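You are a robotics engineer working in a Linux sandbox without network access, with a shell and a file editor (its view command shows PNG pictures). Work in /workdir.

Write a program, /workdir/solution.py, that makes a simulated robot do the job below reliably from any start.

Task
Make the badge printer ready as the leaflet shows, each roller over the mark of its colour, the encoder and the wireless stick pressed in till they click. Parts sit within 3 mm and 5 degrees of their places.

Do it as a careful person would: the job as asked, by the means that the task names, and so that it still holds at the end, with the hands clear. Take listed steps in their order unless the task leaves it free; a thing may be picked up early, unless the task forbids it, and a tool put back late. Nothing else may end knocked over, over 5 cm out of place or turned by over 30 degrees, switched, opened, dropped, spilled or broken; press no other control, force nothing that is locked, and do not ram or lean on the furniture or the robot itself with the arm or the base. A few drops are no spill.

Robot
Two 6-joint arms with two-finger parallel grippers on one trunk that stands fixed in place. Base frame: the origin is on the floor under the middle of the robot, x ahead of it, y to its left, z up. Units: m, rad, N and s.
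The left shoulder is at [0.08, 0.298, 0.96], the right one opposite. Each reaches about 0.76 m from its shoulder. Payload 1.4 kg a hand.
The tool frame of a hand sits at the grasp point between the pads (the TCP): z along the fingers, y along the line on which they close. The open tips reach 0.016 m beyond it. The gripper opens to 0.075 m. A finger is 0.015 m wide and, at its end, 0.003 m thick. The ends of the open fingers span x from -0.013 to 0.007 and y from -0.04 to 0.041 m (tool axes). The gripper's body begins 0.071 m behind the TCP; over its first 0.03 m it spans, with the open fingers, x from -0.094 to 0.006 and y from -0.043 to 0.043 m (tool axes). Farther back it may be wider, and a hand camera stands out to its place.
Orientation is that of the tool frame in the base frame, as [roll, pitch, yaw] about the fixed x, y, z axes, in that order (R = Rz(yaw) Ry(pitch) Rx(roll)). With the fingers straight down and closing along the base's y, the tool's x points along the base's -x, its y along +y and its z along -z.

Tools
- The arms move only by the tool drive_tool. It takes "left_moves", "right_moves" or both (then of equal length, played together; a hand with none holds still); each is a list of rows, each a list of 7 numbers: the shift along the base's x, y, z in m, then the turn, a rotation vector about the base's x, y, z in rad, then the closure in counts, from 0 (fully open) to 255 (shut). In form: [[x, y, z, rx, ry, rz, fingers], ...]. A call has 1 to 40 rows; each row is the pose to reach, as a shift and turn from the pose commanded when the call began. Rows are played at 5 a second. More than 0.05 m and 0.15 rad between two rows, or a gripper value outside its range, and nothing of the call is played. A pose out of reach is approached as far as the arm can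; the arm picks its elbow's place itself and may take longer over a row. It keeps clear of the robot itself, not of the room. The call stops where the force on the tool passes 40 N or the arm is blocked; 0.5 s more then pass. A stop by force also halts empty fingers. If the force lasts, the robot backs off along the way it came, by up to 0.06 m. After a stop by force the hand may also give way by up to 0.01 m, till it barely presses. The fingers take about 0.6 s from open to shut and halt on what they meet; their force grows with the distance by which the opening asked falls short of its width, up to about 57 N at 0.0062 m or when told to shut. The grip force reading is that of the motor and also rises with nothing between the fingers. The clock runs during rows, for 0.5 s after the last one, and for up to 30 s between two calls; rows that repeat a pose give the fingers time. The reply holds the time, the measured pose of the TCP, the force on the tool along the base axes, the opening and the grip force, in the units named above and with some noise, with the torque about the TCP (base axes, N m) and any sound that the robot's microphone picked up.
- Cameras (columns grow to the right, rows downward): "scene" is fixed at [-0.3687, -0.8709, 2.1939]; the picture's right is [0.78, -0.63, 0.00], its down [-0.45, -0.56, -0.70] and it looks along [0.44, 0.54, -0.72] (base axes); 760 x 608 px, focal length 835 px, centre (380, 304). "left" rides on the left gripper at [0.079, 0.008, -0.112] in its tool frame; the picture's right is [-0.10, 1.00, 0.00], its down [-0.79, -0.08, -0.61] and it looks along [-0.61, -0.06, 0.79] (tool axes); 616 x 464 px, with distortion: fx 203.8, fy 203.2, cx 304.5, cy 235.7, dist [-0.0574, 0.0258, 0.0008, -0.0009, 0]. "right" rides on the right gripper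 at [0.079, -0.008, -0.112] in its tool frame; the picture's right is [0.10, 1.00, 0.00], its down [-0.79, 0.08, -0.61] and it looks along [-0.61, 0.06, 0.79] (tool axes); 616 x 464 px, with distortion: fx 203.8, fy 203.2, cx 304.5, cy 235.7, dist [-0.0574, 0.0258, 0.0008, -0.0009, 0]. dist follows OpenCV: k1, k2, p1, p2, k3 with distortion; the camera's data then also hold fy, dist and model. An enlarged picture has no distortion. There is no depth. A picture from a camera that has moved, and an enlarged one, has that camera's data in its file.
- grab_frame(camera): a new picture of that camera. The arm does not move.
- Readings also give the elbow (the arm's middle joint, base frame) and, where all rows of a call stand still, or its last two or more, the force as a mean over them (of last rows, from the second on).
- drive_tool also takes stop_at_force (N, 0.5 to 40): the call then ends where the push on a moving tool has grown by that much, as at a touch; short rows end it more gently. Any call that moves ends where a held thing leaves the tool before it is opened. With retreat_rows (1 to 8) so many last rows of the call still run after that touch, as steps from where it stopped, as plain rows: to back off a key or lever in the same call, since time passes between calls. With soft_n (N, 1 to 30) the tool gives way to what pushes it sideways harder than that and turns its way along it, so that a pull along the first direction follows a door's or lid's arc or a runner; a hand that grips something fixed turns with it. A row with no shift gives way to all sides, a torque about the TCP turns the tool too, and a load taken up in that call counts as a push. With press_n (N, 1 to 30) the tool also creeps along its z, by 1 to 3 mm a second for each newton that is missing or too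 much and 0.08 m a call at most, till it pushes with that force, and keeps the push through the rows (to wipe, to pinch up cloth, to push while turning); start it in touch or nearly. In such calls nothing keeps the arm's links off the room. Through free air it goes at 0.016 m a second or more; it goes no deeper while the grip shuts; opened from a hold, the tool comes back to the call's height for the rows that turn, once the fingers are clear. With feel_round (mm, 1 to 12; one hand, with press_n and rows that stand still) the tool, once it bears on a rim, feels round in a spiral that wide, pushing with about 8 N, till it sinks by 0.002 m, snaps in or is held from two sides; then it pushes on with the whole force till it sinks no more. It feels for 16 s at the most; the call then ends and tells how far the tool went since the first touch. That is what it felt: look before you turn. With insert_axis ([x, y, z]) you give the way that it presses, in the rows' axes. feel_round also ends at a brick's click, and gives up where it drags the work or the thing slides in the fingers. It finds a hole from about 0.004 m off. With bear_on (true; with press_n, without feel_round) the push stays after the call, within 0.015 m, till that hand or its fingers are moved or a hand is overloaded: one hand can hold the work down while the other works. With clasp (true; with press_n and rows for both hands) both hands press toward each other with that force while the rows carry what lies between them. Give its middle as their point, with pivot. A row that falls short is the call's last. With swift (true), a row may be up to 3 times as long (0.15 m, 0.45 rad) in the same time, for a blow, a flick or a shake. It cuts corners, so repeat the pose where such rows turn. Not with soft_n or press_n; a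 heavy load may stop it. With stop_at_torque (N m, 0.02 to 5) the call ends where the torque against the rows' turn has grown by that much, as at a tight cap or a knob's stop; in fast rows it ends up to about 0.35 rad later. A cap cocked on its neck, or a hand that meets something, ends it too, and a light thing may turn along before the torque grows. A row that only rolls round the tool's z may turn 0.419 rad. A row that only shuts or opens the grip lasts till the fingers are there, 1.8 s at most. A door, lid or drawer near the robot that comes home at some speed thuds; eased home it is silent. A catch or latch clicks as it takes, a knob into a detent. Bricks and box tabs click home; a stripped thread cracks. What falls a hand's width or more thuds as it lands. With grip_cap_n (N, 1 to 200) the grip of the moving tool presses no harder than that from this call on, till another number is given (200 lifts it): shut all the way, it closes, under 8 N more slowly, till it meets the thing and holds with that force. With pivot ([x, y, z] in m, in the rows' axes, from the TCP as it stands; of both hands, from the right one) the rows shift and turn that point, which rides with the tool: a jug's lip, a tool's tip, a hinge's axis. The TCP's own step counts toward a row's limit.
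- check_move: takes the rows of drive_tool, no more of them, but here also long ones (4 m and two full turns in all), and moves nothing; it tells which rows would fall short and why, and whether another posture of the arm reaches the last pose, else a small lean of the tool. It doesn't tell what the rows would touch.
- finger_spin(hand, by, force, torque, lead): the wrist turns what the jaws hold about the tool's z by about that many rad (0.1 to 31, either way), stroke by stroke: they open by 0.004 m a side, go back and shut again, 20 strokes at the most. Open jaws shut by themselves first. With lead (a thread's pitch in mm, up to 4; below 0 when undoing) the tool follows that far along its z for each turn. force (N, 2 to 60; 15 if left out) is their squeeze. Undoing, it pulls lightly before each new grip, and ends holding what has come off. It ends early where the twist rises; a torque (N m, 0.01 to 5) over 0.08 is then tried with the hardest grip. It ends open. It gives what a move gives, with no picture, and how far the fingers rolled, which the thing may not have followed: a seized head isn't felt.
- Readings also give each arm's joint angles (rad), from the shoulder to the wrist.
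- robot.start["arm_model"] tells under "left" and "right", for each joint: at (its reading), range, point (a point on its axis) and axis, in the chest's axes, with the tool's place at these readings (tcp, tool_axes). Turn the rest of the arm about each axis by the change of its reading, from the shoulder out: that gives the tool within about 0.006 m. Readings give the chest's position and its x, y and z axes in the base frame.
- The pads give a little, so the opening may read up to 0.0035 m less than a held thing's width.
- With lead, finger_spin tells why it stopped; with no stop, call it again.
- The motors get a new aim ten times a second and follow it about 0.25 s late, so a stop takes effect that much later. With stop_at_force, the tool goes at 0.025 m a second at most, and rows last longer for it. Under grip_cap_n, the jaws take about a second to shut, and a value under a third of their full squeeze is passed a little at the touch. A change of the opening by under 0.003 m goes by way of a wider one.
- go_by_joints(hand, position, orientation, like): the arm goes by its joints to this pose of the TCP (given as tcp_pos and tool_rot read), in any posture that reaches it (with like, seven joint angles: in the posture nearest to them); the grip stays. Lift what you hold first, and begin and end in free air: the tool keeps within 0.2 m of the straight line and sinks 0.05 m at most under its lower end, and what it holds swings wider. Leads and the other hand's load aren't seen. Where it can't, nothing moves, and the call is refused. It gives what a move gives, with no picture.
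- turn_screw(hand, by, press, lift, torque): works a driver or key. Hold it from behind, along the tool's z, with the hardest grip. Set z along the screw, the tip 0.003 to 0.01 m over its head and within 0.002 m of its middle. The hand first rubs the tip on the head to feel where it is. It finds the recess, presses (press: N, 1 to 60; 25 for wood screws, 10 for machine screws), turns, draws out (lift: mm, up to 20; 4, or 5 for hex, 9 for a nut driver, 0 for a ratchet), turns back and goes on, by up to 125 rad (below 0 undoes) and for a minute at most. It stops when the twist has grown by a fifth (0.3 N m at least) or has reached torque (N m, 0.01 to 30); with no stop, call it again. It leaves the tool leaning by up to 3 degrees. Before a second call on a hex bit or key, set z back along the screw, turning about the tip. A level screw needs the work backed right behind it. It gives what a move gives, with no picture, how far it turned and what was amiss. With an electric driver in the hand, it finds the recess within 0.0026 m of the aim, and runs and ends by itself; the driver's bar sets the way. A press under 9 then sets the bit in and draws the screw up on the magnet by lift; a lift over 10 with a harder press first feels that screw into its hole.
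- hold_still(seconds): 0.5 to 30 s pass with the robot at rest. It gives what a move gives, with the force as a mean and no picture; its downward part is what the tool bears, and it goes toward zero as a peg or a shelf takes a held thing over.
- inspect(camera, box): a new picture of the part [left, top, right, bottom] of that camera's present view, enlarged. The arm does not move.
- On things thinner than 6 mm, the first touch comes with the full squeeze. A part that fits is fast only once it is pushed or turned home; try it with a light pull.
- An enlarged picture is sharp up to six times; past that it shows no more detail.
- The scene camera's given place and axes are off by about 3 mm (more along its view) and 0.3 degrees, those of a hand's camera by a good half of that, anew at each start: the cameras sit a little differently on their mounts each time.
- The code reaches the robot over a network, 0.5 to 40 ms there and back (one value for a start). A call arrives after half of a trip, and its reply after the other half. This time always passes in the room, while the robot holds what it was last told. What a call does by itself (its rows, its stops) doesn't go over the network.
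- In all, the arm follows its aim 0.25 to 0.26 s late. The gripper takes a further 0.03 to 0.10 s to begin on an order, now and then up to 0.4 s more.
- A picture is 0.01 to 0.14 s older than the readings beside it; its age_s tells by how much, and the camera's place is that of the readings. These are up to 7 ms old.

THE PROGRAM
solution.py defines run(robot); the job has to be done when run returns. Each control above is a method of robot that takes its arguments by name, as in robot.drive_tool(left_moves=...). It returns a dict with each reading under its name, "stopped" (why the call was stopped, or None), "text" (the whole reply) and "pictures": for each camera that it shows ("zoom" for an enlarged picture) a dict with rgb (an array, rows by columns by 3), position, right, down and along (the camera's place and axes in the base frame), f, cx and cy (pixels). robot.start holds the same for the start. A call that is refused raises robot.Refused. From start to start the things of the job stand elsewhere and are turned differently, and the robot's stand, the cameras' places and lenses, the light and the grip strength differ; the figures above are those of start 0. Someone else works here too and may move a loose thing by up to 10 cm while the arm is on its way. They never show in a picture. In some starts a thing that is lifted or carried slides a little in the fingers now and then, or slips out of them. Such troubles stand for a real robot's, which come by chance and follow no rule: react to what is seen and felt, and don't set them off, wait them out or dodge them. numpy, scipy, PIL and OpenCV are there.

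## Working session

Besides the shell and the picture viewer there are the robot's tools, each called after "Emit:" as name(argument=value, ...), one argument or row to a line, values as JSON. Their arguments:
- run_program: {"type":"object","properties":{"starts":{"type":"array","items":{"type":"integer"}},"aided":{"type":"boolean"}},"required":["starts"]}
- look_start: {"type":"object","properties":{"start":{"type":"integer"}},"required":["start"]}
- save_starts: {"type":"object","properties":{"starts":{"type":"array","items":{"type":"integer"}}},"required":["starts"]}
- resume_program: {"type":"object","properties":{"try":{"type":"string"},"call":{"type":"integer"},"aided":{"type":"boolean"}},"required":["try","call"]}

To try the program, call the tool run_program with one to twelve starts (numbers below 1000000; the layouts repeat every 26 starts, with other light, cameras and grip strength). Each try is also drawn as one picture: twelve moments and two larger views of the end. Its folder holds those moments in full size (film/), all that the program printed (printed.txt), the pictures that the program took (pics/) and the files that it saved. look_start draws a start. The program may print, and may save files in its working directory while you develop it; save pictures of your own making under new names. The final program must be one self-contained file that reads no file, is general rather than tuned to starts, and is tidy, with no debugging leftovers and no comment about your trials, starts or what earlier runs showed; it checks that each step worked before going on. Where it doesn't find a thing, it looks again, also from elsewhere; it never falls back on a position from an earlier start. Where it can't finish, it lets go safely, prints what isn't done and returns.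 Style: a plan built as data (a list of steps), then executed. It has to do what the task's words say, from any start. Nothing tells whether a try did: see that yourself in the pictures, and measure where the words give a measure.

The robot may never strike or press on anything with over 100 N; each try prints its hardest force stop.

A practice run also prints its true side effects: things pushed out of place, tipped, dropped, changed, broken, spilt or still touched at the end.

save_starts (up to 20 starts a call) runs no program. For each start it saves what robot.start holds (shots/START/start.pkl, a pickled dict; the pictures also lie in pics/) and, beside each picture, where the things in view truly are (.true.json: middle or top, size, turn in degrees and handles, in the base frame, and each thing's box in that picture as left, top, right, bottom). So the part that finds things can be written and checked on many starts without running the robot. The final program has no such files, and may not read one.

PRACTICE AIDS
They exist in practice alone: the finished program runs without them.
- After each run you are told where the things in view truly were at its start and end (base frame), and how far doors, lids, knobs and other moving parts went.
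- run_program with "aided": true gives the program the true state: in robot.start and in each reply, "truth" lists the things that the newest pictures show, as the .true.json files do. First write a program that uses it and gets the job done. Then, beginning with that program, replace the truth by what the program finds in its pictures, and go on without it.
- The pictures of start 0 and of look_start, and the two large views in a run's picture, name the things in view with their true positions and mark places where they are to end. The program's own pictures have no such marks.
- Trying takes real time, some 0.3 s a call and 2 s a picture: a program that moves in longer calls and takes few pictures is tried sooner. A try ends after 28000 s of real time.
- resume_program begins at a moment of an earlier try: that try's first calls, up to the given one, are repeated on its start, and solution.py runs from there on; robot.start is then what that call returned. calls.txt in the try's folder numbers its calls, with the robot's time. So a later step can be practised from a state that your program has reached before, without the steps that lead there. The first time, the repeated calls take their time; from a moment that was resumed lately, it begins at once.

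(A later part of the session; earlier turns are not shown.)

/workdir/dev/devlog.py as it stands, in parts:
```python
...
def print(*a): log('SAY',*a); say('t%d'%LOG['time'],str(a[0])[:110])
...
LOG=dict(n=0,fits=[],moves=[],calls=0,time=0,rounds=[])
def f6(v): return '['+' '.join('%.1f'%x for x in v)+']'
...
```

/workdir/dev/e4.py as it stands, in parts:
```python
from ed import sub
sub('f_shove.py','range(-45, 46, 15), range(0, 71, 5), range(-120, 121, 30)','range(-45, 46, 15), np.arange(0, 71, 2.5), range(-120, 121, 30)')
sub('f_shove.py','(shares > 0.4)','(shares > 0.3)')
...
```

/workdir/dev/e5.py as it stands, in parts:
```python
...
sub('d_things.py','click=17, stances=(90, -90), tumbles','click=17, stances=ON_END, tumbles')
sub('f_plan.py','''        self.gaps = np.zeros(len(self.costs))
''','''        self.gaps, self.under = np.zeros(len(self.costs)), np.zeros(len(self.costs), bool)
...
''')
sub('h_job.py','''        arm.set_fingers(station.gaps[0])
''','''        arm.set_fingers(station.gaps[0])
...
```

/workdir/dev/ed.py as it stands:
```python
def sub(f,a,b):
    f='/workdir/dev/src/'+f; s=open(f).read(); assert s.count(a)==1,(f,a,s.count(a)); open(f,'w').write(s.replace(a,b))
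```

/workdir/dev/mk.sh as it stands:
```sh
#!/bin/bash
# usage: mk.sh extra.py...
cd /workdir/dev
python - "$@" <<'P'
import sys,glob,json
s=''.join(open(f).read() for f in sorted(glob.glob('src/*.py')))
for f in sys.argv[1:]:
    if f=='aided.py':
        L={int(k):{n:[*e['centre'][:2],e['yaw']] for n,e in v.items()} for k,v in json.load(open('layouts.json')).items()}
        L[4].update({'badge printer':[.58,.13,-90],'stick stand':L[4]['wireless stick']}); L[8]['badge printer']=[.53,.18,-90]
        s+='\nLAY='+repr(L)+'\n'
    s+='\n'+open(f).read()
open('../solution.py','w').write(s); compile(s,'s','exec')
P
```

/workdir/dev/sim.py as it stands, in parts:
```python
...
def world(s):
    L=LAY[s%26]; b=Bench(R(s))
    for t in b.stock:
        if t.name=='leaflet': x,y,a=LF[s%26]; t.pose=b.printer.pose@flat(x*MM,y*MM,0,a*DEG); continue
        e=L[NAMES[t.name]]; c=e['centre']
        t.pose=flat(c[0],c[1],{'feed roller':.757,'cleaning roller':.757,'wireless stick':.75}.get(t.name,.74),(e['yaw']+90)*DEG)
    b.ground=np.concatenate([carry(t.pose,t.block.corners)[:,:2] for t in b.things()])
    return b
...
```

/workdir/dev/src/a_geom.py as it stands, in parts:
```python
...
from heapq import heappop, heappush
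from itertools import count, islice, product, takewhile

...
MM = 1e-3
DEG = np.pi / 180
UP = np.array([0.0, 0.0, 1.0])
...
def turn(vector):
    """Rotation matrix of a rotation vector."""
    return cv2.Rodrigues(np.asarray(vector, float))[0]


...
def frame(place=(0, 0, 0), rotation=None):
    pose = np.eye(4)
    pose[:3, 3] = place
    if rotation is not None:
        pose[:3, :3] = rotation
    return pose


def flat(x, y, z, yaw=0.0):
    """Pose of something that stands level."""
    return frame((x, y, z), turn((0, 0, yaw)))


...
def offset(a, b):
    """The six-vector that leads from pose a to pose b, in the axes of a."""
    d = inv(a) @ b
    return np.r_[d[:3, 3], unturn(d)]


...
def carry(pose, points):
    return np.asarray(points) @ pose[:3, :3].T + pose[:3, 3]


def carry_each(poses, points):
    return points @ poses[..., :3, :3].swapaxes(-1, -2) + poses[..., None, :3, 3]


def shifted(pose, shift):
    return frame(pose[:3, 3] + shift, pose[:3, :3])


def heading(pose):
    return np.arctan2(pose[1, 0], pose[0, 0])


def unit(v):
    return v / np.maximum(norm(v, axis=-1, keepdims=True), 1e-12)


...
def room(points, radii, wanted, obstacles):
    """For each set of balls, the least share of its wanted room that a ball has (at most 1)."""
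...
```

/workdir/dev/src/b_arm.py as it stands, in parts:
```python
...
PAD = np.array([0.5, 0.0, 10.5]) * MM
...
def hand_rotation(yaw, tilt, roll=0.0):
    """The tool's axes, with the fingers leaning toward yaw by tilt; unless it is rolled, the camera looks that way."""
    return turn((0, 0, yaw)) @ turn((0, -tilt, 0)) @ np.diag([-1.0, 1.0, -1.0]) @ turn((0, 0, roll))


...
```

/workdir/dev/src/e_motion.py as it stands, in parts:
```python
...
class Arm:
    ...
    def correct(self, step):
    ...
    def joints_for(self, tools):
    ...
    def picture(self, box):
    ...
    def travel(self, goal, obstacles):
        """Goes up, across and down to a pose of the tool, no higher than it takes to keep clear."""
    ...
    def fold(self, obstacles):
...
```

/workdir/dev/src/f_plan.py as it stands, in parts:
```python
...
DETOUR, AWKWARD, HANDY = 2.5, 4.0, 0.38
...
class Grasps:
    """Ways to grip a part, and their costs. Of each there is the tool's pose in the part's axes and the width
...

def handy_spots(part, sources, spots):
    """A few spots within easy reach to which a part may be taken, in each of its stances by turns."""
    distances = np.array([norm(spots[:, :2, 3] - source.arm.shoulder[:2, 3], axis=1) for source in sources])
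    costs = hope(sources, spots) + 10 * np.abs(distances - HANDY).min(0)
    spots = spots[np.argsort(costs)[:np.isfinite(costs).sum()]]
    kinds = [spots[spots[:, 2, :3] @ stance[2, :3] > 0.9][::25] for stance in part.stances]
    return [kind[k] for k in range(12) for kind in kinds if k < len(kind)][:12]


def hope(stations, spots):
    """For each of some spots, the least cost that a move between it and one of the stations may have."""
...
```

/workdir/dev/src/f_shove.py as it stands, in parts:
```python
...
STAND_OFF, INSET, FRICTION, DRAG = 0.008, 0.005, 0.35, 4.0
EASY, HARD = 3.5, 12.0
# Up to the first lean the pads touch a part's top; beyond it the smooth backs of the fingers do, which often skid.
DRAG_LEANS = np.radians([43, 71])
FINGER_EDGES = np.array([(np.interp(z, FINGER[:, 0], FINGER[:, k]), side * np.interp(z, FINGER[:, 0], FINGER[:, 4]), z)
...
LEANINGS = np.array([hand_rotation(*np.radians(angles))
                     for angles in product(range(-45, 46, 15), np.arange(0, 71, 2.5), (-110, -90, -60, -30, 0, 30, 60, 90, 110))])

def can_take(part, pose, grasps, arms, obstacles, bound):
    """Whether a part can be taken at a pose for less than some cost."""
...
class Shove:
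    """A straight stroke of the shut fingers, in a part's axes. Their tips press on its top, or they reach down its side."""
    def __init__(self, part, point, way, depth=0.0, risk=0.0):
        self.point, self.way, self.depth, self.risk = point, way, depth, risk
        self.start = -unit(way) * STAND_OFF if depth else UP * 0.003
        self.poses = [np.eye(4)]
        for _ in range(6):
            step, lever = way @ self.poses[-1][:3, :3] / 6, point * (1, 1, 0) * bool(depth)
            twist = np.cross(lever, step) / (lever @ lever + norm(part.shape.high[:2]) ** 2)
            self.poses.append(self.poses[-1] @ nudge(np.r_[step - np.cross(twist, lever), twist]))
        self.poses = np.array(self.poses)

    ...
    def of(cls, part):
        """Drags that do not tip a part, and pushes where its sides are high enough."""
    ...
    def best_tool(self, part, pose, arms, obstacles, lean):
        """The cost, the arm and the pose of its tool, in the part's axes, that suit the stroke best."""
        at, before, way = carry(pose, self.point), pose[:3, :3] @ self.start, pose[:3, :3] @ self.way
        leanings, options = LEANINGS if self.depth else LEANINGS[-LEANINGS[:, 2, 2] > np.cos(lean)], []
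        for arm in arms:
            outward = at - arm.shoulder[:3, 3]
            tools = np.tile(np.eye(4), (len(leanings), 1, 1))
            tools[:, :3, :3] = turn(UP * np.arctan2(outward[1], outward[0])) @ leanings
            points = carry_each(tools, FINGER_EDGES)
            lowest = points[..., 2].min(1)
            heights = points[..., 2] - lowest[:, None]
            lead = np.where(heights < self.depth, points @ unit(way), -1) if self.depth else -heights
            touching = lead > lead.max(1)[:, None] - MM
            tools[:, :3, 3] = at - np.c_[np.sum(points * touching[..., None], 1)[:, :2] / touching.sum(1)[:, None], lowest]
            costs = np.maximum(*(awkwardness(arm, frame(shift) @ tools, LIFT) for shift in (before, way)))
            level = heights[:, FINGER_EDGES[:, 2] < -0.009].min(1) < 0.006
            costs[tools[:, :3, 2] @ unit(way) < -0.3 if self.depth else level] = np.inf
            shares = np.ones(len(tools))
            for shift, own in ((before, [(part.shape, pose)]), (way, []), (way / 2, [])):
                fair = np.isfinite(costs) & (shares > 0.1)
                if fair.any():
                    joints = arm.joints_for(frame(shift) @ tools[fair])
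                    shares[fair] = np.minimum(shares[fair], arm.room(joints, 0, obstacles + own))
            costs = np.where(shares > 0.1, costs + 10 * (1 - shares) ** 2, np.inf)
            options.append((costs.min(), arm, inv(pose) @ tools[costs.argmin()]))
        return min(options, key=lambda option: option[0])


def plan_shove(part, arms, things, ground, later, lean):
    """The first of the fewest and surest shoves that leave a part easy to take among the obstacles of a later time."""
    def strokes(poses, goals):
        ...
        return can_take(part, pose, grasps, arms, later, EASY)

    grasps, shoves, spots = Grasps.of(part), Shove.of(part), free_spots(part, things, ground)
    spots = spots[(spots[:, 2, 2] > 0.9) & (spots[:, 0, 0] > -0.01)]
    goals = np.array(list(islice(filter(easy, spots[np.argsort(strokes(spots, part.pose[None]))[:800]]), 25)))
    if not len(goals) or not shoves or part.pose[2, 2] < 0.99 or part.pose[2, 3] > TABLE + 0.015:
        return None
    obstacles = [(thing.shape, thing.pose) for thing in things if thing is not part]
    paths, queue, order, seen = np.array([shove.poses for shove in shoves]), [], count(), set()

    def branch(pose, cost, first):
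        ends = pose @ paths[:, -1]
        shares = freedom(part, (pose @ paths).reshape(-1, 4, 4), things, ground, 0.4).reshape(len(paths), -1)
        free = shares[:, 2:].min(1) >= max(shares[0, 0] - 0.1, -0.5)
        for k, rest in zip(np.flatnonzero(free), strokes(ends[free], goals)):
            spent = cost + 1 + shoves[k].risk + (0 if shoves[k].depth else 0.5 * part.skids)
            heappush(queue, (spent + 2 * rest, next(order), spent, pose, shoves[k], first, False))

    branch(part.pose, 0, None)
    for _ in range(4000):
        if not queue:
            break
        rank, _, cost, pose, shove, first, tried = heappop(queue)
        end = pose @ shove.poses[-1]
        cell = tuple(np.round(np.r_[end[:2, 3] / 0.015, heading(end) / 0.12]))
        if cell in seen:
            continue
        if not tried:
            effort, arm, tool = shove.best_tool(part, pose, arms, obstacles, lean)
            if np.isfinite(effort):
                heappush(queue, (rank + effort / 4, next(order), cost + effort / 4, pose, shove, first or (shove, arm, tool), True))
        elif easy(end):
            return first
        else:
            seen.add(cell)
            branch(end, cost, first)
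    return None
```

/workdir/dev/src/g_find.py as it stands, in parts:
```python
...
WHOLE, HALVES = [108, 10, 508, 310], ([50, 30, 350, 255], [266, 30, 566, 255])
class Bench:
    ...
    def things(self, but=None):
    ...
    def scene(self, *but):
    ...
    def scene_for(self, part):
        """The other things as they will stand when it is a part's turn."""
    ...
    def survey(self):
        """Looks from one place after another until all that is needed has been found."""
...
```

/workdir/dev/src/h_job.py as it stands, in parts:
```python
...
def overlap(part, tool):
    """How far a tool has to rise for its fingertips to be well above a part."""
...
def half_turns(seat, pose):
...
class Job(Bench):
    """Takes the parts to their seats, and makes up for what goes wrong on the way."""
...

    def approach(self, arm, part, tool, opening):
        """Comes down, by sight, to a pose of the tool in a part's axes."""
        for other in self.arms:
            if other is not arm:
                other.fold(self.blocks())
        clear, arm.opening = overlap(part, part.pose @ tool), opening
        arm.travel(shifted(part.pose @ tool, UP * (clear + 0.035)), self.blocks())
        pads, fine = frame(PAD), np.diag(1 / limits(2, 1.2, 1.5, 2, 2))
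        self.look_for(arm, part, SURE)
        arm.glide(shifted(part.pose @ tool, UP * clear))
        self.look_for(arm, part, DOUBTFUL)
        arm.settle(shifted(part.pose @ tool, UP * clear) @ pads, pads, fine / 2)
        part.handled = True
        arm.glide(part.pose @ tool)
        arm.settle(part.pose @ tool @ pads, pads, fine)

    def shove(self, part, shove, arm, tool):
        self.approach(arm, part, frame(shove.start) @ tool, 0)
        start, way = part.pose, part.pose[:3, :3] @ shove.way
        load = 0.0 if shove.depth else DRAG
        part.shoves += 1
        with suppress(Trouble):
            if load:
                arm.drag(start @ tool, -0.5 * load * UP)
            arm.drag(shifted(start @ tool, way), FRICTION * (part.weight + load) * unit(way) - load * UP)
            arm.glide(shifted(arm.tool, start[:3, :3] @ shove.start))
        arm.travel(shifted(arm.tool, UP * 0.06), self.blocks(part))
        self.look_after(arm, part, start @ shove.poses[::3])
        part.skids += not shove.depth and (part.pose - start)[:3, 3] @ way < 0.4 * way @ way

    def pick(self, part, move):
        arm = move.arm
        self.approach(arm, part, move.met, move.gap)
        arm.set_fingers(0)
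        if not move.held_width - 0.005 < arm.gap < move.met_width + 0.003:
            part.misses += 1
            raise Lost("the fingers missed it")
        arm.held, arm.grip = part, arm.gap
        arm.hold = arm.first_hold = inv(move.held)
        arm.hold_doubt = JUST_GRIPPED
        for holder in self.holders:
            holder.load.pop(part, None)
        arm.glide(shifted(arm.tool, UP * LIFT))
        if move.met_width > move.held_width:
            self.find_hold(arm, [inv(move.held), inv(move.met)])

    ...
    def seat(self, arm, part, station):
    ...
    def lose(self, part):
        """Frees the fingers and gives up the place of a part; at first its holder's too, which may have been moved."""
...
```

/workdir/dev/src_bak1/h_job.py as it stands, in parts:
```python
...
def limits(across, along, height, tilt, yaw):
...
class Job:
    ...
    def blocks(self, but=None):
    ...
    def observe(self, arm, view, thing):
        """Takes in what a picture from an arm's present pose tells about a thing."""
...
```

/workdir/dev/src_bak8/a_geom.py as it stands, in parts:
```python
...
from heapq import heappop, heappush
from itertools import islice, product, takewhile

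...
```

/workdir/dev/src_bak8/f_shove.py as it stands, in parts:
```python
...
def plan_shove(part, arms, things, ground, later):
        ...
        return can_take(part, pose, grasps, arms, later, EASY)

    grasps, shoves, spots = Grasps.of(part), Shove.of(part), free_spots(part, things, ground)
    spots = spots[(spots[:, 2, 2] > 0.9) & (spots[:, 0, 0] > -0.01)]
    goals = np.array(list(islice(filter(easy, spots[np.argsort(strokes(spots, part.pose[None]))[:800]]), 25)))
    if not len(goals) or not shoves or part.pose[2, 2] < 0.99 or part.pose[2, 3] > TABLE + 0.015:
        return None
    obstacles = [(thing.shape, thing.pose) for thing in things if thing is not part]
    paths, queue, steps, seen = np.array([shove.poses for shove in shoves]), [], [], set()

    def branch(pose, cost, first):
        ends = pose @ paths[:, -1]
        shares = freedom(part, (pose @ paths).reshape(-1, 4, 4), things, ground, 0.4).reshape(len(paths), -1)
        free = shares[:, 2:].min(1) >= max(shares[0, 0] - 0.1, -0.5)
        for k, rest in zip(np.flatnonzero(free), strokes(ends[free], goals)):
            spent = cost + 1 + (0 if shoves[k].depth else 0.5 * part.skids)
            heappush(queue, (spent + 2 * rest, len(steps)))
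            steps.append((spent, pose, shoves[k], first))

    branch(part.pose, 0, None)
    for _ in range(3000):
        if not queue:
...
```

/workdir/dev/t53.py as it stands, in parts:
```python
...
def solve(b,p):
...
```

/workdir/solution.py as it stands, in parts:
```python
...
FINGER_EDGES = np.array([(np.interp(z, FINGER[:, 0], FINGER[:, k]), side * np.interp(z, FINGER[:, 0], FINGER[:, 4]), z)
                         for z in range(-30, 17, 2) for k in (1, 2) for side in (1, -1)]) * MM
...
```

```bash
cd /workdir/dev; python - <<'E'
from ed import sub
sub('a_geom.py','from itertools import count, islice, product, takewhile','from itertools import islice, product, takewhile')
sub('f_shove.py','paths, queue, order, seen = np.array([shove.poses for shove in shoves]), [], count(), set()\n','''paths, queue, steps, seen = np.array([shove.poses for shove in shoves]), [], [], set()

    def enqueue(rank, *step):
        heappush(queue, (rank, len(steps)))
        steps.append(step)
''')
sub('f_shove.py','heappush(queue, (spent + 2 * rest, next(order), spent, pose, shoves[k], first, False))','enqueue(spent + 2 * rest, spent, pose, shoves[k], first, False)')
sub('f_shove.py','''        rank, _, cost, pose, shove, first, tried = heappop(queue)
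''','''        rank, number = heappop(queue)
        cost, pose, shove, first, tried = steps[number]
''')
sub('f_shove.py','heappush(queue, (rank + effort / 4, next(order), cost + effort / 4, pose, shove, first or (shove, arm, tool), True))','enqueue(rank + effort / 4, cost + effort / 4, pose, shove, first or (shove, arm, tool), True)')
E
cat > t58.py <<'E'
# noisy offline shove sequences, then the move plan
from t53 import *
s=int(sys.argv[1]); name=sys.argv[2]
for seed in map(int,sys.argv[3:]):
    rng=np.random.default_rng(seed); b=world(s); part=b.parts[name]
    for t in b.things():
        if t is not b.printer: t.pose=t.pose@flat(*rng.normal(size=2)*.0015,0,0)
    for a in b.arms: a.correct(np.r_[rng.normal(size=3)*.002,np.zeros(3),0,0,rng.normal(size=4)*1.5*DEG,np.zeros(12)])
    later=b.scene_for(part); print('seed',seed)
    for k in range(14):
        t0=time.time(); bound=min(EASY+.5+k/2,HARD) if k else HARD
        if any(can_take(part,part.pose,Grasps.of(part,a),b.arms,later,bound) for a in ((),b.arms)): break
        for lean in DRAG_LEANS:
            r=plan_shove(part,b.arms,b.things(),b.ground,later,lean)
            if r: break
        if r is None: print('   none %.0fs'%(time.time()-t0)); break
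        sh,arm,tool=r; T=part.pose@tool
        print('  at',np.round(part.pose[:2,3],3),'%.0f'%(heading(part.pose)/DEG),'top' if not sh.depth else 'side',np.round(sh.point*1000),np.round(part.pose[:3,:3]@sh.way*1000)[:2],'tilt %.0f'%(np.arccos(-T[2,2])/DEG),np.round(arm.joints_for(T)/DEG),'room %.2f'%arm.room(arm.joints_for(T)[None],0,b.scene(part))[0],'%.0fs'%(time.time()-t0),flush=True)
        part.pose=part.pose@sh.poses[-1]@flat(*rng.normal(size=2)*.003,0,rng.normal()*.05)
    for q in b.parts.values():
        if q is part: break
        q.pose=q.seat()
    print('  end',np.round(part.pose[:2,3],3),'%.0f'%(heading(part.pose)/DEG),solve(b,part),flush=True)
E
export OMP_NUM_THREADS=1; (timeout 500 python t58.py 11 encoder 0 1 2 > o1.txt 2>&1 &) ; timeout 500 python t58.py 8 'card stack' 0 1 2 > o2.txt 2>&1; cat o1.txt o2.txt
```

```text
seed 0
  at [0.69 0.33] 51 top [-10.  -4.  20.] [11. 69.] tilt 32 [  -1.   69.   34.   54.  -24. -103.] room 0.11 7s
  at [0.7 0.4] 52 top [ 0.  0. 20.] [-26.  65.] tilt 40 [ 16.  75.  27.  41.  13. -43.] room 0.40 2s
  end [0.67 0.47] 57 L7.1 w30 t55d/b34>t55d/b106 up2 + L1.5 w18 t25d/b54>t25d/b57 up2 1s
seed 1
  at [0.69 0.33] 51 top [ 7.  0. 20.] [11. 69.] tilt 32 [  3.  69.  39.  46. -19. -87.] room 0.57 5s
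  at [0.7 0.4] 51 top [ 0.  0. 20.] [-25.  65.] tilt 40 [11. 73. 30. 43. 17. 55.] room 0.41 2s
  end [0.67 0.46] 49 L7.5 w35 t50d/b41>t50d/b102 up2 skew + L1.4 w18 t20d/b51>t20d/b46 up2 1s
seed 2
  at [0.69 0.33] 51 top [ 7.  0. 20.] [11. 69.] tilt 35 [ 2. 68. 40. 37.  6. 71.] room -0.03 7s
  at [0.7 0.4] 49 top [-7.  0. 20.] [-23.  66.] tilt 43 [11. 70. 35. 35. 20. 55.] room 0.02 3s
  end [0.68 0.46] 53 L7.8 w35 t50d/b42>t50d/b102 up2 skew + L1.5 w18 t25d/b54>t25d/b57 up2 1s
seed 0
  at [ 0.79 -0.16] 29 top [ 0. 19. 20.] [-70.   1.] tilt 68 [12. 83. 31. -4. 16. 64.] room 1.00 8s
  at [ 0.72 -0.15] 30 side [-27. -30.   8.] [35. 20.] tilt 60 [13. 66. 62. -7. 31. 76.] room 1.00 4s
  at [ 0.74 -0.13] 53 top [ 0. 19. 20.] [-70.   8.] tilt 43 [  16.   74.   33.   28.   -7. -102.] room 1.00 3s
  end [ 0.67 -0.12] 54 R4.7 w64 t55d/b47>t55d/b46 up2 skew 27s
seed 1
  at [ 0.79 -0.16] 29 top [ 0. 19. 20.] [-70.   1.] tilt 68 [12. 82. 34. -3. 16. 67.] room 1.00 7s
  at [ 0.72 -0.16] 29 top [  0. -19.  20.] [-70.   2.] tilt 43 [  9.  71.  40.  27.  11. 101.] room 1.00 2s
  end [ 0.65 -0.16] 27 R6.1 w61 t51d/b46>t50d/b41 up2 skew 30s
seed 2
  at [ 0.79 -0.16] 29 top [ 0. 19. 20.] [-70.   1.] tilt 68 [12. 83. 33. -1. 14. 63.] room 1.00 7s
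  at [ 0.72 -0.17] 27 side [-27. -30.   8.] [36. 18.] tilt 58 [12. 65. 65. -1. 27. 77.] room 1.00 3s
  at [ 0.75 -0.14] 49 side [-19.  43.   8.] [ 30. -26.] tilt 45 [  16.   67.   57.   14.  -10. -102.] room 1.00 3s
  at [ 0.78 -0.17] 63 top [-22.  38.  20.] [-59. -38.] tilt 43 [10. 72. 41. 28.  9. 98.] room 1.00 2s
  end [ 0.71 -0.21] 66 R3.2 w54 t55d/b42>t55d/b47 up2 16s
```

```bash
cd /workdir/dev; cat > t59.py <<'E'
from t53 import *
b=world(8); part=b.parts['card stack']; arm=b.arms[1]; obs=b.scene(part)
A=np.array(list(product(range(-45,46,5),(40,42.5,44,45),(-113,-110,-100,-90,90,100,110,113))))
Ls=np.array([hand_rotation(*np.radians(a)) for a in A])
at=carry(part.pose,np.array([-22,38,20])*MM); outward=at-arm.shoulder[:3,3]; print(at,norm(outward[:2]))
tools=np.tile(np.eye(4),(len(Ls),1,1)); tools[:,:3,:3]=turn(UP*np.arctan2(outward[1],outward[0]))@Ls
pts=carry_each(tools,FINGER_EDGES); low=pts[...,2].min(1); h=pts[...,2]-low[:,None]; t=h<MM
tools[:,:3,3]=at-np.c_[np.sum(pts*t[...,None],1)[:,:2]/t.sum(1)[:,None],low]
q=arm.joints_for(tools); ok=np.abs(q[:,5])<114*DEG
for tilt in (40,42.5,44,45):
  for k in np.argsort(-q[:,2]*ok*(A[:,1]==tilt))[:4]: print(A[k],np.round(q[k]/DEG),np.round(-tools[k,2,:3],2))
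E
python t59.py; for r in 024_start63 027_start89 028_start115; do grep -a FOUND ../runs/$r/log.txt | head -1 | grep -ao "printer[^]]*]\|encoder[^]]*]"; done
```

```text
[ 0.76 -0.14  0.76] 0.713634527160086
[ -45.   40. -113.] [ 23.  90.   0.  64.  32. -65.] [-0.25  0.59  0.77]
[ -45.   40. -110.] [ 23.  90.   0.  64.  32. -63.] [-0.22  0.6   0.77]
[ -45.   40. -100.] [ 23.  90.   0.  65.  32. -53.] [-0.11  0.63  0.77]
[-45.  40. -90.] [ 23.  89.   0.  65.  32. -43.] [0.   0.64 0.77]
[   5.    42.5 -110. ] [  15.   85.   15.   38.   -2. -112.] [-0.23  0.63  0.74]
[ -5.   42.5 110. ] [ 11.  85.  15.  38.   2. 112.] [-0.23 -0.63  0.74]
[  15.    42.5 -100. ] [  13.   85.   13.   40.  -10. -111.] [-0.12  0.67  0.74]
[-15.   42.5 100. ] [ 13.  85.  13.  40.  10. 111.] [-0.12 -0.67  0.74]
[   5.   44. -110.] [  15.   82.   21.   33.   -2. -112.] [-0.24  0.65  0.72]
[ -5.  44. 110.] [ 11.  82.  21.  33.   2. 112.] [-0.24 -0.65  0.72]
[  0.  44. 113.] [  9.  84.  19.  34.  -2. 110.] [-0.27 -0.64  0.72]
[   0.   44. -113.] [  17.   84.   19.   34.    2. -110.] [-0.27  0.64  0.72]
[   5.   45. -110.] [  15.   81.   25.   29.   -2. -112.] [-0.24  0.66  0.71]
[ -5.  45. 110.] [ 11.  81.  25.  29.   2. 112.] [-0.24 -0.66  0.71]
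[  15.   45. -100.] [  13.   81.   22.   32.  -10. -111.] [-0.12  0.7   0.71]
[-15.  45. 100.] [ 13.  81.  22.  32.  10. 111.] [-0.12 -0.7   0.71]
printer [587.4 216.4 -1.4]
encoder [704.9 368.6 49.7]
printer [587.5 216.8 -1.6]
encoder [671.1 424.5 -167.0]
```

```bash
cd /workdir/dev; python - <<'E'
from ed import sub
sub('f_shove.py','DRAG_LEANS = np.radians([43, 71])','DRAG_LEANS = np.radians([44.5, 71])')
sub('f_shove.py','np.arange(0, 71, 2.5), (-110, -90, -60, -30, 0, 30, 60, 90, 110))])','range(0, 71, 2), (-113, -95, -65, -30, 0, 30, 65, 95, 113))])')
sub('f_shove.py','for shift, own in ((before, [(part.shape, pose)]), (way, []), (way / 2, [])):','for shift, own in ((before, [(part.shape, pose)]), (way, []), (way / 2, []), (0 * way, [])):')
sub('f_shove.py','''        for k, rest in zip(np.flatnonzero(free), strokes(ends[free], goals)):
            spent = cost + 1 + shoves[k].risk + (0 if shoves[k].depth else 0.5 * part.skids)
''','''        beyond = np.clip(distances(ends, arms) - FAR, 0, None) / 0.03
        for k, rest in zip(np.flatnonzero(free), strokes(ends[free], goals)):
            spent = cost + 1 + beyond[k] + shoves[k].risk + (0 if shoves[k].depth else 0.5 * part.skids)
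''')
sub('f_shove.py','EASY, HARD = 3.5, 12.0','EASY, HARD, FAR = 3.5, 12.0, 0.67')
sub('f_plan.py','''    distances = np.array([norm(spots[:, :2, 3] - source.arm.shoulder[:2, 3], axis=1) for source in sources])
    costs = hope(sources, spots) + 10 * np.abs(distances - HANDY).min(0)
''','''    costs = hope(sources, spots) + 10 * np.abs(distances(spots, [source.arm for source in sources]) - HANDY)
''')
sub('f_plan.py','''def handy_spots(''','''def distances(poses, arms):
    """How far out some poses are from the nearest shoulder."""
    return np.min([norm(poses[:, :2, 3] - arm.shoulder[:2, 3], axis=1) for arm in arms], 0)


def handy_spots(''')
sub('h_job.py','''    def approach(self, arm, part, tool, opening):
        """Comes down, by sight, to a pose of the tool in a part's axes."""
        for other in self.arms:
            if other is not arm:
                other.fold(self.blocks())
        clear, arm.opening = overlap(part, part.pose @ tool), opening
        arm.travel(shifted(part.pose @ tool, UP * (clear + 0.035)), self.blocks())
        pads, fine = frame(PAD), np.diag(1 / limits(2, 1.2, 1.5, 2, 2))
        self.look_for''','''    def hover(self, arm, part, tool, opening):
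        """Goes to well above a pose of the tool in a part's axes, with the other arm out of the way."""
        for other in self.arms:
            if other is not arm:
                other.fold(self.blocks())
        arm.opening = opening
        arm.travel(shifted(part.pose @ tool, UP * (overlap(part, part.pose @ tool) + 0.035)), self.blocks())

    def approach(self, arm, part, tool):
        """Comes down, by sight, to a pose of the tool in a part's axes."""
        clear, pads, fine = overlap(part, part.pose @ tool), frame(PAD), np.diag(1 / limits(2, 1.2, 1.5, 2, 2))
        self.look_for''')
sub('h_job.py','''        self.approach(arm, part, frame(shove.start) @ tool, 0)
''','''        self.hover(arm, part, frame(shove.start) @ tool, 0)
        self.observe(arm, arm.picture(WHOLE), self.printer)
        self.approach(arm, part, frame(shove.start) @ tool)
''')
sub('h_job.py','''        self.approach(arm, part, move.met, move.gap)
''','''        self.hover(arm, part, move.met, move.gap)
        self.approach(arm, part, move.met)
''')
E
export OMP_NUM_THREADS=1; (timeout 550 python t58.py 7 'card stack' 0 1 2 3 > o1.txt 2>&1 &) ; (timeout 300 python t58.py 8 'card stack' 0 1 2; timeout 200 python t58.py 11 encoder 0 1 2 3 4) > o2.txt 2>&1; cat o1.txt o2.txt
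```

```text
seed 0
  at [ 0.72 -0.17] -8 top [ 22. -38.  20.] [-10. -69.] tilt 44 [ -0.  79.  25.  31. -14.  76.] room 0.73 9s
  at [ 0.71 -0.24] -7 top [  0. -19.  20.] [ -9. -69.] tilt 44 [ -4.  69.  45.  21. -14.  76.] room 1.00 16s
  at [ 0.7 -0.3] -2 side [-27.  30.   8.] [40. -1.] tilt 40 [-3. 59. 67. 11. -1. 89.] room 1.00 7s
  at [ 0.74 -0.31] -19 top [ 0.  0. 20.] [-29.  -6.] tilt 44 [ -2.  69.  46.  18.  12. 103.] room 1.00 7s
  at [ 0.7  -0.32] -17 side [-27.  30.   8.] [ 38. -12.] tilt 42 [ -5.  65.  56.  16. -13.  76.] room 0.93 4s
  end [ 0.73 -0.33] -34 R10.1 w61 t56d/b35>t55d/b31 up2 skew 20s
seed 1
  at [ 0.71 -0.17] -8 top [ 22. -38.  20.] [-10. -69.] tilt 44 [ -0.  77.  29.  32. -14.  79.] room 0.60 40s
  at [ 0.7  -0.25] -8 side [-19. -43.   8.] [ 6. 40.] tilt 40 [-10.  72.  38.  37. -23.  63.] room 1.00 42s
  at [ 0.72 -0.21] -20 top [-22. -38.  20.] [-24. -66.] tilt 40 [ -2.  67.  43.  32. -12.  49.] room 0.99 25s
seed 0
  at [ 0.79 -0.16] 29 top [-22.  38.  20.] [-61. -34.] tilt 44 [ 12.  82.  19.  33.  12. 103.] room 1.00 4s
  at [ 0.73 -0.19] 30 side [ 19. -43.   8.] [-20.  35.] tilt 56 [  6.  82.  26.  14. -11. -76.] room 1.00 2s
  end [ 0.71 -0.16] 46 R5.9 w61 t55d/b37>t55d/b50 up2 skew 32s
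seed 1
  at [ 0.79 -0.16] 29 top [-22.  38.  20.] [-70.   1.] tilt 44 [  14.   80.   22.   34.   -8. -104.] room 1.00 4s
  at [ 0.72 -0.16] 29 top [  0. -19.  20.] [-70.   2.] tilt 44 [  9.  69.  45.  22.  12. 106.] room 1.00 3s
  end [ 0.65 -0.16] 27 R6.1 w61 t51d/b46>t50d/b41 up2 skew 32s
seed 2
  at [ 0.79 -0.16] 29 top [-22.  38.  20.] [-61. -34.] tilt 44 [ 12.  82.  21.  36.   9. 103.] room 1.00 3s
  at [ 0.73 -0.2 ] 27 side [ 19. -43.   8.] [-18.  36.] tilt 56 [  5.  81.  32.  14. -14. -77.] room 0.92 2s
  end [ 0.71 -0.17] 42 R6.4 w61 t51d/b38>t50d/b44 up2 skew 31s
seed 0
  at [0.69 0.33] 51 top [ 7.  0. 20.] [11. 69.] tilt 32 [ 1. 68. 38. 44.  6. 75.] room 0.16 13s
  at [0.7 0.4] 52 top [ 7.  0. 20.] [-26.  65.] tilt 42 [ 17.  74.  30.  36.  14. -49.] room 0.82 3s
  end [0.67 0.47] 57 L7.1 w30 t55d/b34>t55d/b106 up2 + L1.5 w18 t25d/b54>t25d/b57 up2 1s
seed 1
  at [0.69 0.33] 51 top [ 7.  0. 20.] [11. 69.] tilt 32 [  3.  68.  40.  46. -18. -92.] room 0.27 11s
  at [0.7 0.4] 51 top [ 0.  0. 20.] [-25.  65.] tilt 44 [13. 75. 28. 41. 20. 25.] room 1.00 4s
  end [0.67 0.46] 49 L7.5 w35 t50d/b41>t50d/b102 up2 skew + L1.4 w18 t20d/b51>t20d/b46 up2 1s
seed 2
  at [0.69 0.33] 51 top [ 7.  0. 20.] [11. 69.] tilt 34 [  3.  68.  39.  41. -17. -91.] room 0.15 12s
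  at [0.7 0.4] 49 top [-7.  0. 20.] [-23.  66.] tilt 44 [13. 75. 26. 39. 22. 26.] room 0.61 4s
  end [0.68 0.46] 53 L7.8 w35 t50d/b42>t50d/b102 up2 skew + L1.5 w18 t25d/b54>t25d/b57 up2 1s
seed 3
  at [0.69 0.33] 51 top [ 7.  0. 20.] [11. 69.] tilt 34 [ 1. 66. 42. 37.  6. 75.] room 0.16 11s
  at [0.7 0.4] 51 top [ 0.  0. 20.] [-25.  65.] tilt 44 [13. 75. 25. 40. 22. 26.] room 1.00 4s
  end [0.67 0.46] 53 L7.5 w35 t50d/b46>t50d/b102 up2 skew + L1.5 w18 t20d/b51>t20d/b46 up2 1s
seed 4
  at [0.68 0.33] 51 top [ 7.  0. 20.] [11. 69.] tilt 32 [  4.  67.  39.  47. -17. -91.] room 0.41 10s
  at [0.69 0.4 ] 49 top [ 0.  0. 20.] [-22.  66.] tilt 44 [14. 73. 28. 42. 22. 27.] room 1.00 3s
  end [0.67 0.46] 48 L7.7 w33 t41d/b34>t40d/b82 up2 skew 1s
```

```bash
cd /workdir/dev; pkill -f t58.py; cat > exp12.py <<'E'

def run(robot):
  try:
    job=Job(robot); job.survey(); part=job.parts['card stack']; home=np.array([.70,-.27,0])
    for k in range(9):
        opts=[]
        for sh in Shove.of(part):
            if sh.depth or norm(sh.way)>.05 or norm(sh.point[:2])<(.03 if k%3<2 else .01) or (k%3==2 and abs(sh.point[0])>.001): continue
            end=part.pose@sh.poses[-1]; lever=abs(np.cross(unit(sh.point*(1,1,0)),unit(sh.way))[2])
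            opts.append((norm(end[:2,3]-home[:2])/.03+4*(1-lever),len(opts),sh))
        for _,_,sh in sorted(opts):
            eff,arm,tool=sh.best_tool(part,part.pose,job.arms,job.scene(part),DRAG_LEANS[0])
            if eff<4: break
        before=part.pose
        try: job.shove(part,sh,arm,tool)
        except Trouble as t: say('trouble',t); job.lose(part); job.survey(); part.pose=part.pose@half_turns(before,part.pose)
        d=offset(before,part.pose); dp=carry(inv(before)@part.pose,sh.point)-sh.point
        say(f6(sh.point[:2]/MM),f6(sh.way[:2]/MM),'down',np.round(-(before@tool)[2,:3],2),'pt',f6(dp[:2]/MM),'rot %.1f'%(d[5]/DEG),'lever %.0f'%(np.cross(sh.point,unit(sh.way))[2]/MM))
  except Exception: say(traceback.format_exc()[-600:])
  finally: pickle.dump({k:v for k,v in LOG.items() if k!='job'},open('log.pkl','wb'))
E
./mk.sh devlog.py exp12.py
```

```text
(no output)
```

Emit:
run_program(
  starts=[16,42],
  aided=true,
)

```text
start 16: the program ran to its end; ended at 256 s after 135 calls; force stops 0; side effects: none; picture: runs/035_start16/film.png
truly, at the start (base frame, m): feed roller middle [0.496, 0.21, 0.757], turned -87.0 degrees; cleaning roller middle [0.493, 0.257, 0.757], turned -87.0 degrees; ribbon cassette middle [0.52, 0.435, 0.754], turned 30.0 degrees; printer hood middle [0.746, 0.393, 0.78], turned 179.0 degrees; card hopper middle [0.648, -0.115, 0.766], turned -177.0 degrees; blank card stack middle [0.72, -0.271, 0.75], turned 55.0 degrees; card weight middle [0.453, -0.009, 0.75], turned 111.0 degrees; hopper lid middle [0.478, -0.14, 0.751], turned -37.0 degrees; card catcher middle [0.553, -0.281, 0.754], turned 54.0 degrees; card encoder middle [0.444, 0.152, 0.75], turned 40.0 degrees; wireless stick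 middle [0.522, 0.104, 0.769], turned -104.0 degrees
truly, at the end (base frame, m): feed roller middle [0.496, 0.21, 0.757], turned -87.0 degrees; cleaning roller middle [0.493, 0.257, 0.757], turned -87.0 degrees; ribbon cassette middle [0.52, 0.435, 0.754], turned 30.0 degrees; printer hood middle [0.746, 0.393, 0.78], turned 179.0 degrees; card hopper middle [0.648, -0.115, 0.766], turned -177.0 degrees; blank card stack middle [0.726, -0.262, 0.75], turned 56.0 degrees; card weight middle [0.453, -0.009, 0.75], turned 111.0 degrees; hopper lid middle [0.478, -0.14, 0.751], turned -37.0 degrees; card catcher middle [0.553, -0.281, 0.754], turned 54.0 degrees; card encoder middle [0.444, 0.152, 0.75], turned 40.0 degrees; wireless stick middle [0.522, 0.104, 0.769], turned -104.0 degrees; printer leaflet middle [0.906, 0.086, 0.873], turned -94.0 degrees; badge printer middle [0.63, 0.13, 0.79], turned -90.0 degrees; stick stand middle [0.522, 0.104, 0.749], turned -104.0 degrees; roller rest middle [0.495, 0.233, 0.752], turned -87.0 degrees
[22.0 38.0] [26.0 -15.0] down [-0.04  0.5   0.87] pt [28.0 -11.9] rot -13.6 lever -44
[22.0 38.0] [-26.0 15.0] down [-0.04  0.44  0.9 ] pt [-28.0 12.4] rot 10.5 lever 44
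[0.0 19.4] [30.0 0.0] down [-0.05 -0.56  0.83] pt [22.4 -2.1] rot -6.8 lever -19
[22.0 -38.0] [-26.0 -15.0] down [-0.06 -0.67  0.74] pt [-27.6 -19.3] rot -7.3 lever -44
[22.0 -38.0] [26.0 15.0] down [-0.06 -0.69  0.72] pt [28.9 14.4] rot 9.7 lever 44
[0.0 19.4] [-30.0 0.0] down [-0.05 -0.56  0.83] pt [-29.8 -2.5] rot 6.5 lever 19
[22.0 38.0] [26.0 -15.0] down [-0.04 -0.5   0.87] pt [23.0 -14.4] rot -10.4 lever -44
[22.0 -38.0] [26.0 15.0] down [-0.06 -0.69  0.72] pt [26.8 13.1] rot 9.5 lever 44
[0.0 19.4] [-30.0 0.0] down [-0.05  0.59  0.81] pt [-34.0 -1.0] rot 2.0 lever 19

start 42: the program ran to its end; ended at 262 s after 142 calls; force stops 0; side effects: none; picture: runs/035_start42/film.png
truly, at the start (base frame, m): feed roller middle [0.496, 0.21, 0.757], turned -87.0 degrees; cleaning roller middle [0.493, 0.258, 0.757], turned -87.0 degrees; ribbon cassette middle [0.519, 0.436, 0.754], turned 30.0 degrees; printer hood middle [0.746, 0.393, 0.78], turned 179.0 degrees; card hopper middle [0.648, -0.115, 0.766], turned -177.0 degrees; blank card stack middle [0.72, -0.27, 0.75], turned 56.0 degrees; card weight middle [0.453, -0.009, 0.75], turned 111.0 degrees; hopper lid middle [0.478, -0.14, 0.751], turned -37.0 degrees; card catcher middle [0.553, -0.28, 0.754], turned 54.0 degrees; card encoder middle [0.444, 0.152, 0.75], turned 40.0 degrees; wireless stick middle [0.522, 0.105, 0.769], turned -104.0 degrees; roller rest middle [0.494, 0.233, 0.752], turned -87.0 degrees
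truly, at the end (base frame, m): feed roller middle [0.496, 0.21, 0.757], turned -87.0 degrees; cleaning roller middle [0.493, 0.258, 0.757], turned -87.0 degrees; ribbon cassette middle [0.519, 0.436, 0.754], turned 30.0 degrees; printer hood middle [0.746, 0.393, 0.78], turned 179.0 degrees; card hopper middle [0.648, -0.115, 0.766], turned -177.0 degrees; blank card stack middle [0.698, -0.237, 0.75], turned 26.0 degrees; card weight middle [0.453, -0.009, 0.75], turned 111.0 degrees; hopper lid middle [0.478, -0.14, 0.751], turned -37.0 degrees; card catcher middle [0.553, -0.28, 0.754], turned 54.0 degrees; card encoder middle [0.444, 0.152, 0.75], turned 40.0 degrees; wireless stick middle [0.522, 0.105, 0.769], turned -104.0 degrees; badge printer middle [0.63, 0.13, 0.79], turned -90.0 degrees; stick stand middle [0.522, 0.105, 0.749], turned -104.0 degrees; printer leaflet middle [0.906, 0.086, 0.873], turned -94.0 degrees; roller rest middle [0.494, 0.233, 0.752], turned -87.0 degrees
[22.0 38.0] [26.0 -15.0] down [-0.04  0.47  0.88] pt [23.0 -11.8] rot -13.4 lever -44
[22.0 38.0] [26.0 -15.0] down [-0.04  0.44  0.9 ] pt [23.5 -16.2] rot -13.2 lever -44
[0.0 19.4] [-30.0 0.0] down [-0.05  0.56  0.83] pt [-30.2 -3.0] rot 5.5 lever 19
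[22.0 -38.0] [26.0 15.0] down [-0.06 -0.67  0.74] pt [26.5 13.7] rot 10.2 lever 44
[22.0 38.0] [26.0 -15.0] down [-0.04  0.41  0.91] pt [24.2 -13.2] rot -13.2 lever -44
[0.0 19.4] [-30.0 0.0] down [-0.05  0.53  0.85] pt [-29.6 -2.4] rot 4.6 lever 19
[22.0 38.0] [26.0 -15.0] down [-0.04 -0.44  0.9 ] pt [26.2 -17.8] rot -12.1 lever -44
[22.0 38.0] [-26.0 15.0] down [-0.04 -0.44  0.9 ] pt [-23.0 14.0] rot 9.8 lever 44
[0.0 19.4] [30.0 0.0] down [-0.05 -0.53  0.85] pt [25.6 -2.6] rot -7.8 lever -19
```

```bash
cd /workdir/dev; python - <<'E'
from ed import sub
sub('f_shove.py','''        self.poses = [np.eye(4)]
        for _ in range(6):
            step, lever = way @ self.poses[-1][:3, :3] / 6, point * (1, 1, 0) * bool(depth)
            twist = np.cross(lever, step) / (lever @ lever + norm(part.shape.high[:2]) ** 2)
''','''        self.poses, lever = [np.eye(4)], point * (1, 1, 0)
        hindrance = norm(part.shape.high[:2]) * (1 if depth else 1 + 0.12 * DRAG / part.weight)
        for _ in range(6):
            step = way @ self.poses[-1][:3, :3] / 6
            twist = np.cross(lever, step) / (lever @ lever + hindrance ** 2)
''')
E
export OMP_NUM_THREADS=1; (timeout 560 python t58.py 7 'card stack' 0 1 2 3 > o1.txt 2>&1 &) ; (timeout 300 python t58.py 8 'card stack' 0 1 2; timeout 250 python t58.py 7 'card stack' 4 5) > o2.txt 2>&1; sleep 5; cat o1.txt o2.txt
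```

```text
seed 0
  at [ 0.72 -0.17] -8 top [ 22. -38.  20.] [-10. -69.] tilt 44 [ -0.  79.  25.  31. -14.  76.] room 0.73 3s
  at [ 0.72 -0.24] -18 top [ 22. -38.  20.] [-52. -47.] tilt 44 [-3. 68. 47. 17. -1. 89.] room 1.00 3s
  end [ 0.68 -0.28] -32 R8.8 w56 t31u/b35>t30u/b31 up2 skew 22s
seed 1
  at [ 0.71 -0.17] -8 top [ 22. -38.  20.] [-10. -69.] tilt 44 [ -0.  77.  29.  32. -14.  79.] room 0.60 3s
  at [ 0.71 -0.24] -19 top [22. 38. 20.] [ 13. -69.] tilt 42 [  6.  73.  36.  29.  11. 106.] room 0.79 3s
  end [ 0.72 -0.3 ] -44 R9.7 w57 t51d/b35>t50d/b30 up2 skew 22s
seed 2
  at [ 0.72 -0.17] -8 top [ 22. -38.  20.] [-10. -69.] tilt 44 [ -0.  78.  29.  33. -16.  76.] room 0.73 3s
  at [ 0.71 -0.24] -20 top [22. 38. 20.] [ 12. -69.] tilt 42 [  6.  74.  38.  30.   9. 103.] room 0.79 3s
  end [ 0.71 -0.3 ] -40 R8.5 w61 t46d/b38>t45d/b31 up2 skew 23s
seed 3
  at [ 0.72 -0.17] -8 top [ 22. -38.  20.] [-10. -69.] tilt 44 [  0.  79.  28.  35. -16.  78.] room 0.73 3s
  at [ 0.71 -0.24] -19 top [22. 38. 20.] [ 14. -69.] tilt 42 [  7.  74.  37.  32.   9. 105.] room 0.79 3s
seed 0
  at [ 0.79 -0.16] 29 top [-22.  38.  20.] [-61. -34.] tilt 44 [ 12.  82.  19.  33.  12. 103.] room 1.00 2s
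  at [ 0.74 -0.18] 49 top [22. 38. 20.] [-69.  13.] tilt 44 [13. 74. 31. 28. 11. 73.] room 1.00 1s
  end [ 0.68 -0.15] 75 R3.0 w54 t55d/b55>t55d/b46 up2 1s
seed 1
  at [ 0.79 -0.16] 29 top [-22.  38.  20.] [-61. -34.] tilt 44 [ 12.  80.  22.  34.  12. 106.] room 1.00 2s
  at [ 0.74 -0.18] 48 top [ 0.  0. 20.] [-69.  14.] tilt 44 [  9.  71.  42.  24.  12. 106.] room 1.00 1s
  end [ 0.67 -0.17] 47 R4.3 w58 t55d/b42>t55d/b46 up2 skew 29s
seed 2
  at [ 0.79 -0.16] 29 top [-22.  38.  20.] [-61. -34.] tilt 44 [ 12.  82.  21.  36.   9. 103.] room 1.00 2s
  at [ 0.74 -0.19] 47 top [22. 38. 20.] [-67. -20.] tilt 44 [ 9. 73. 40. 25. -4. 89.] room 1.00 1s
  end [ 0.69 -0.2 ] 75 R2.7 w54 t50d/b49>t50d/b39 up2 1s
seed 4
  at [ 0.71 -0.17] -8 top [ 22. -38.  20.] [-10. -69.] tilt 44 [ -1.  77.  30.  32. -17.  77.] room 0.66 3s
  at [ 0.71 -0.24] -21 top [22. 38. 20.] [ 11. -69.] tilt 42 [  6.  73.  38.  29.   8. 104.] room 0.79 3s
  end [ 0.71 -0.3 ] -45 R7.6 w64 t50d/b42>t50d/b30 up2 skew 22s
seed 5
  at [ 0.71 -0.17] -8 top [ 22. -38.  20.] [-10. -69.] tilt 44 [ -0.  78.  27.  35. -17.  77.] room 0.62 3s
  at [ 0.71 -0.24] -22 top [22. 38. 20.] [ 10. -69.] tilt 42 [  6.  73.  36.  31.   8. 104.] room 0.79 3s
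  end [ 0.71 -0.29] -51 R7.7 w59 t50d/b38>t50d/b33 up2 skew 19s
```

```bash
cd /workdir/dev; pkill -f t58.py; ./mk.sh devlog.py
```

```text
(no output)
```

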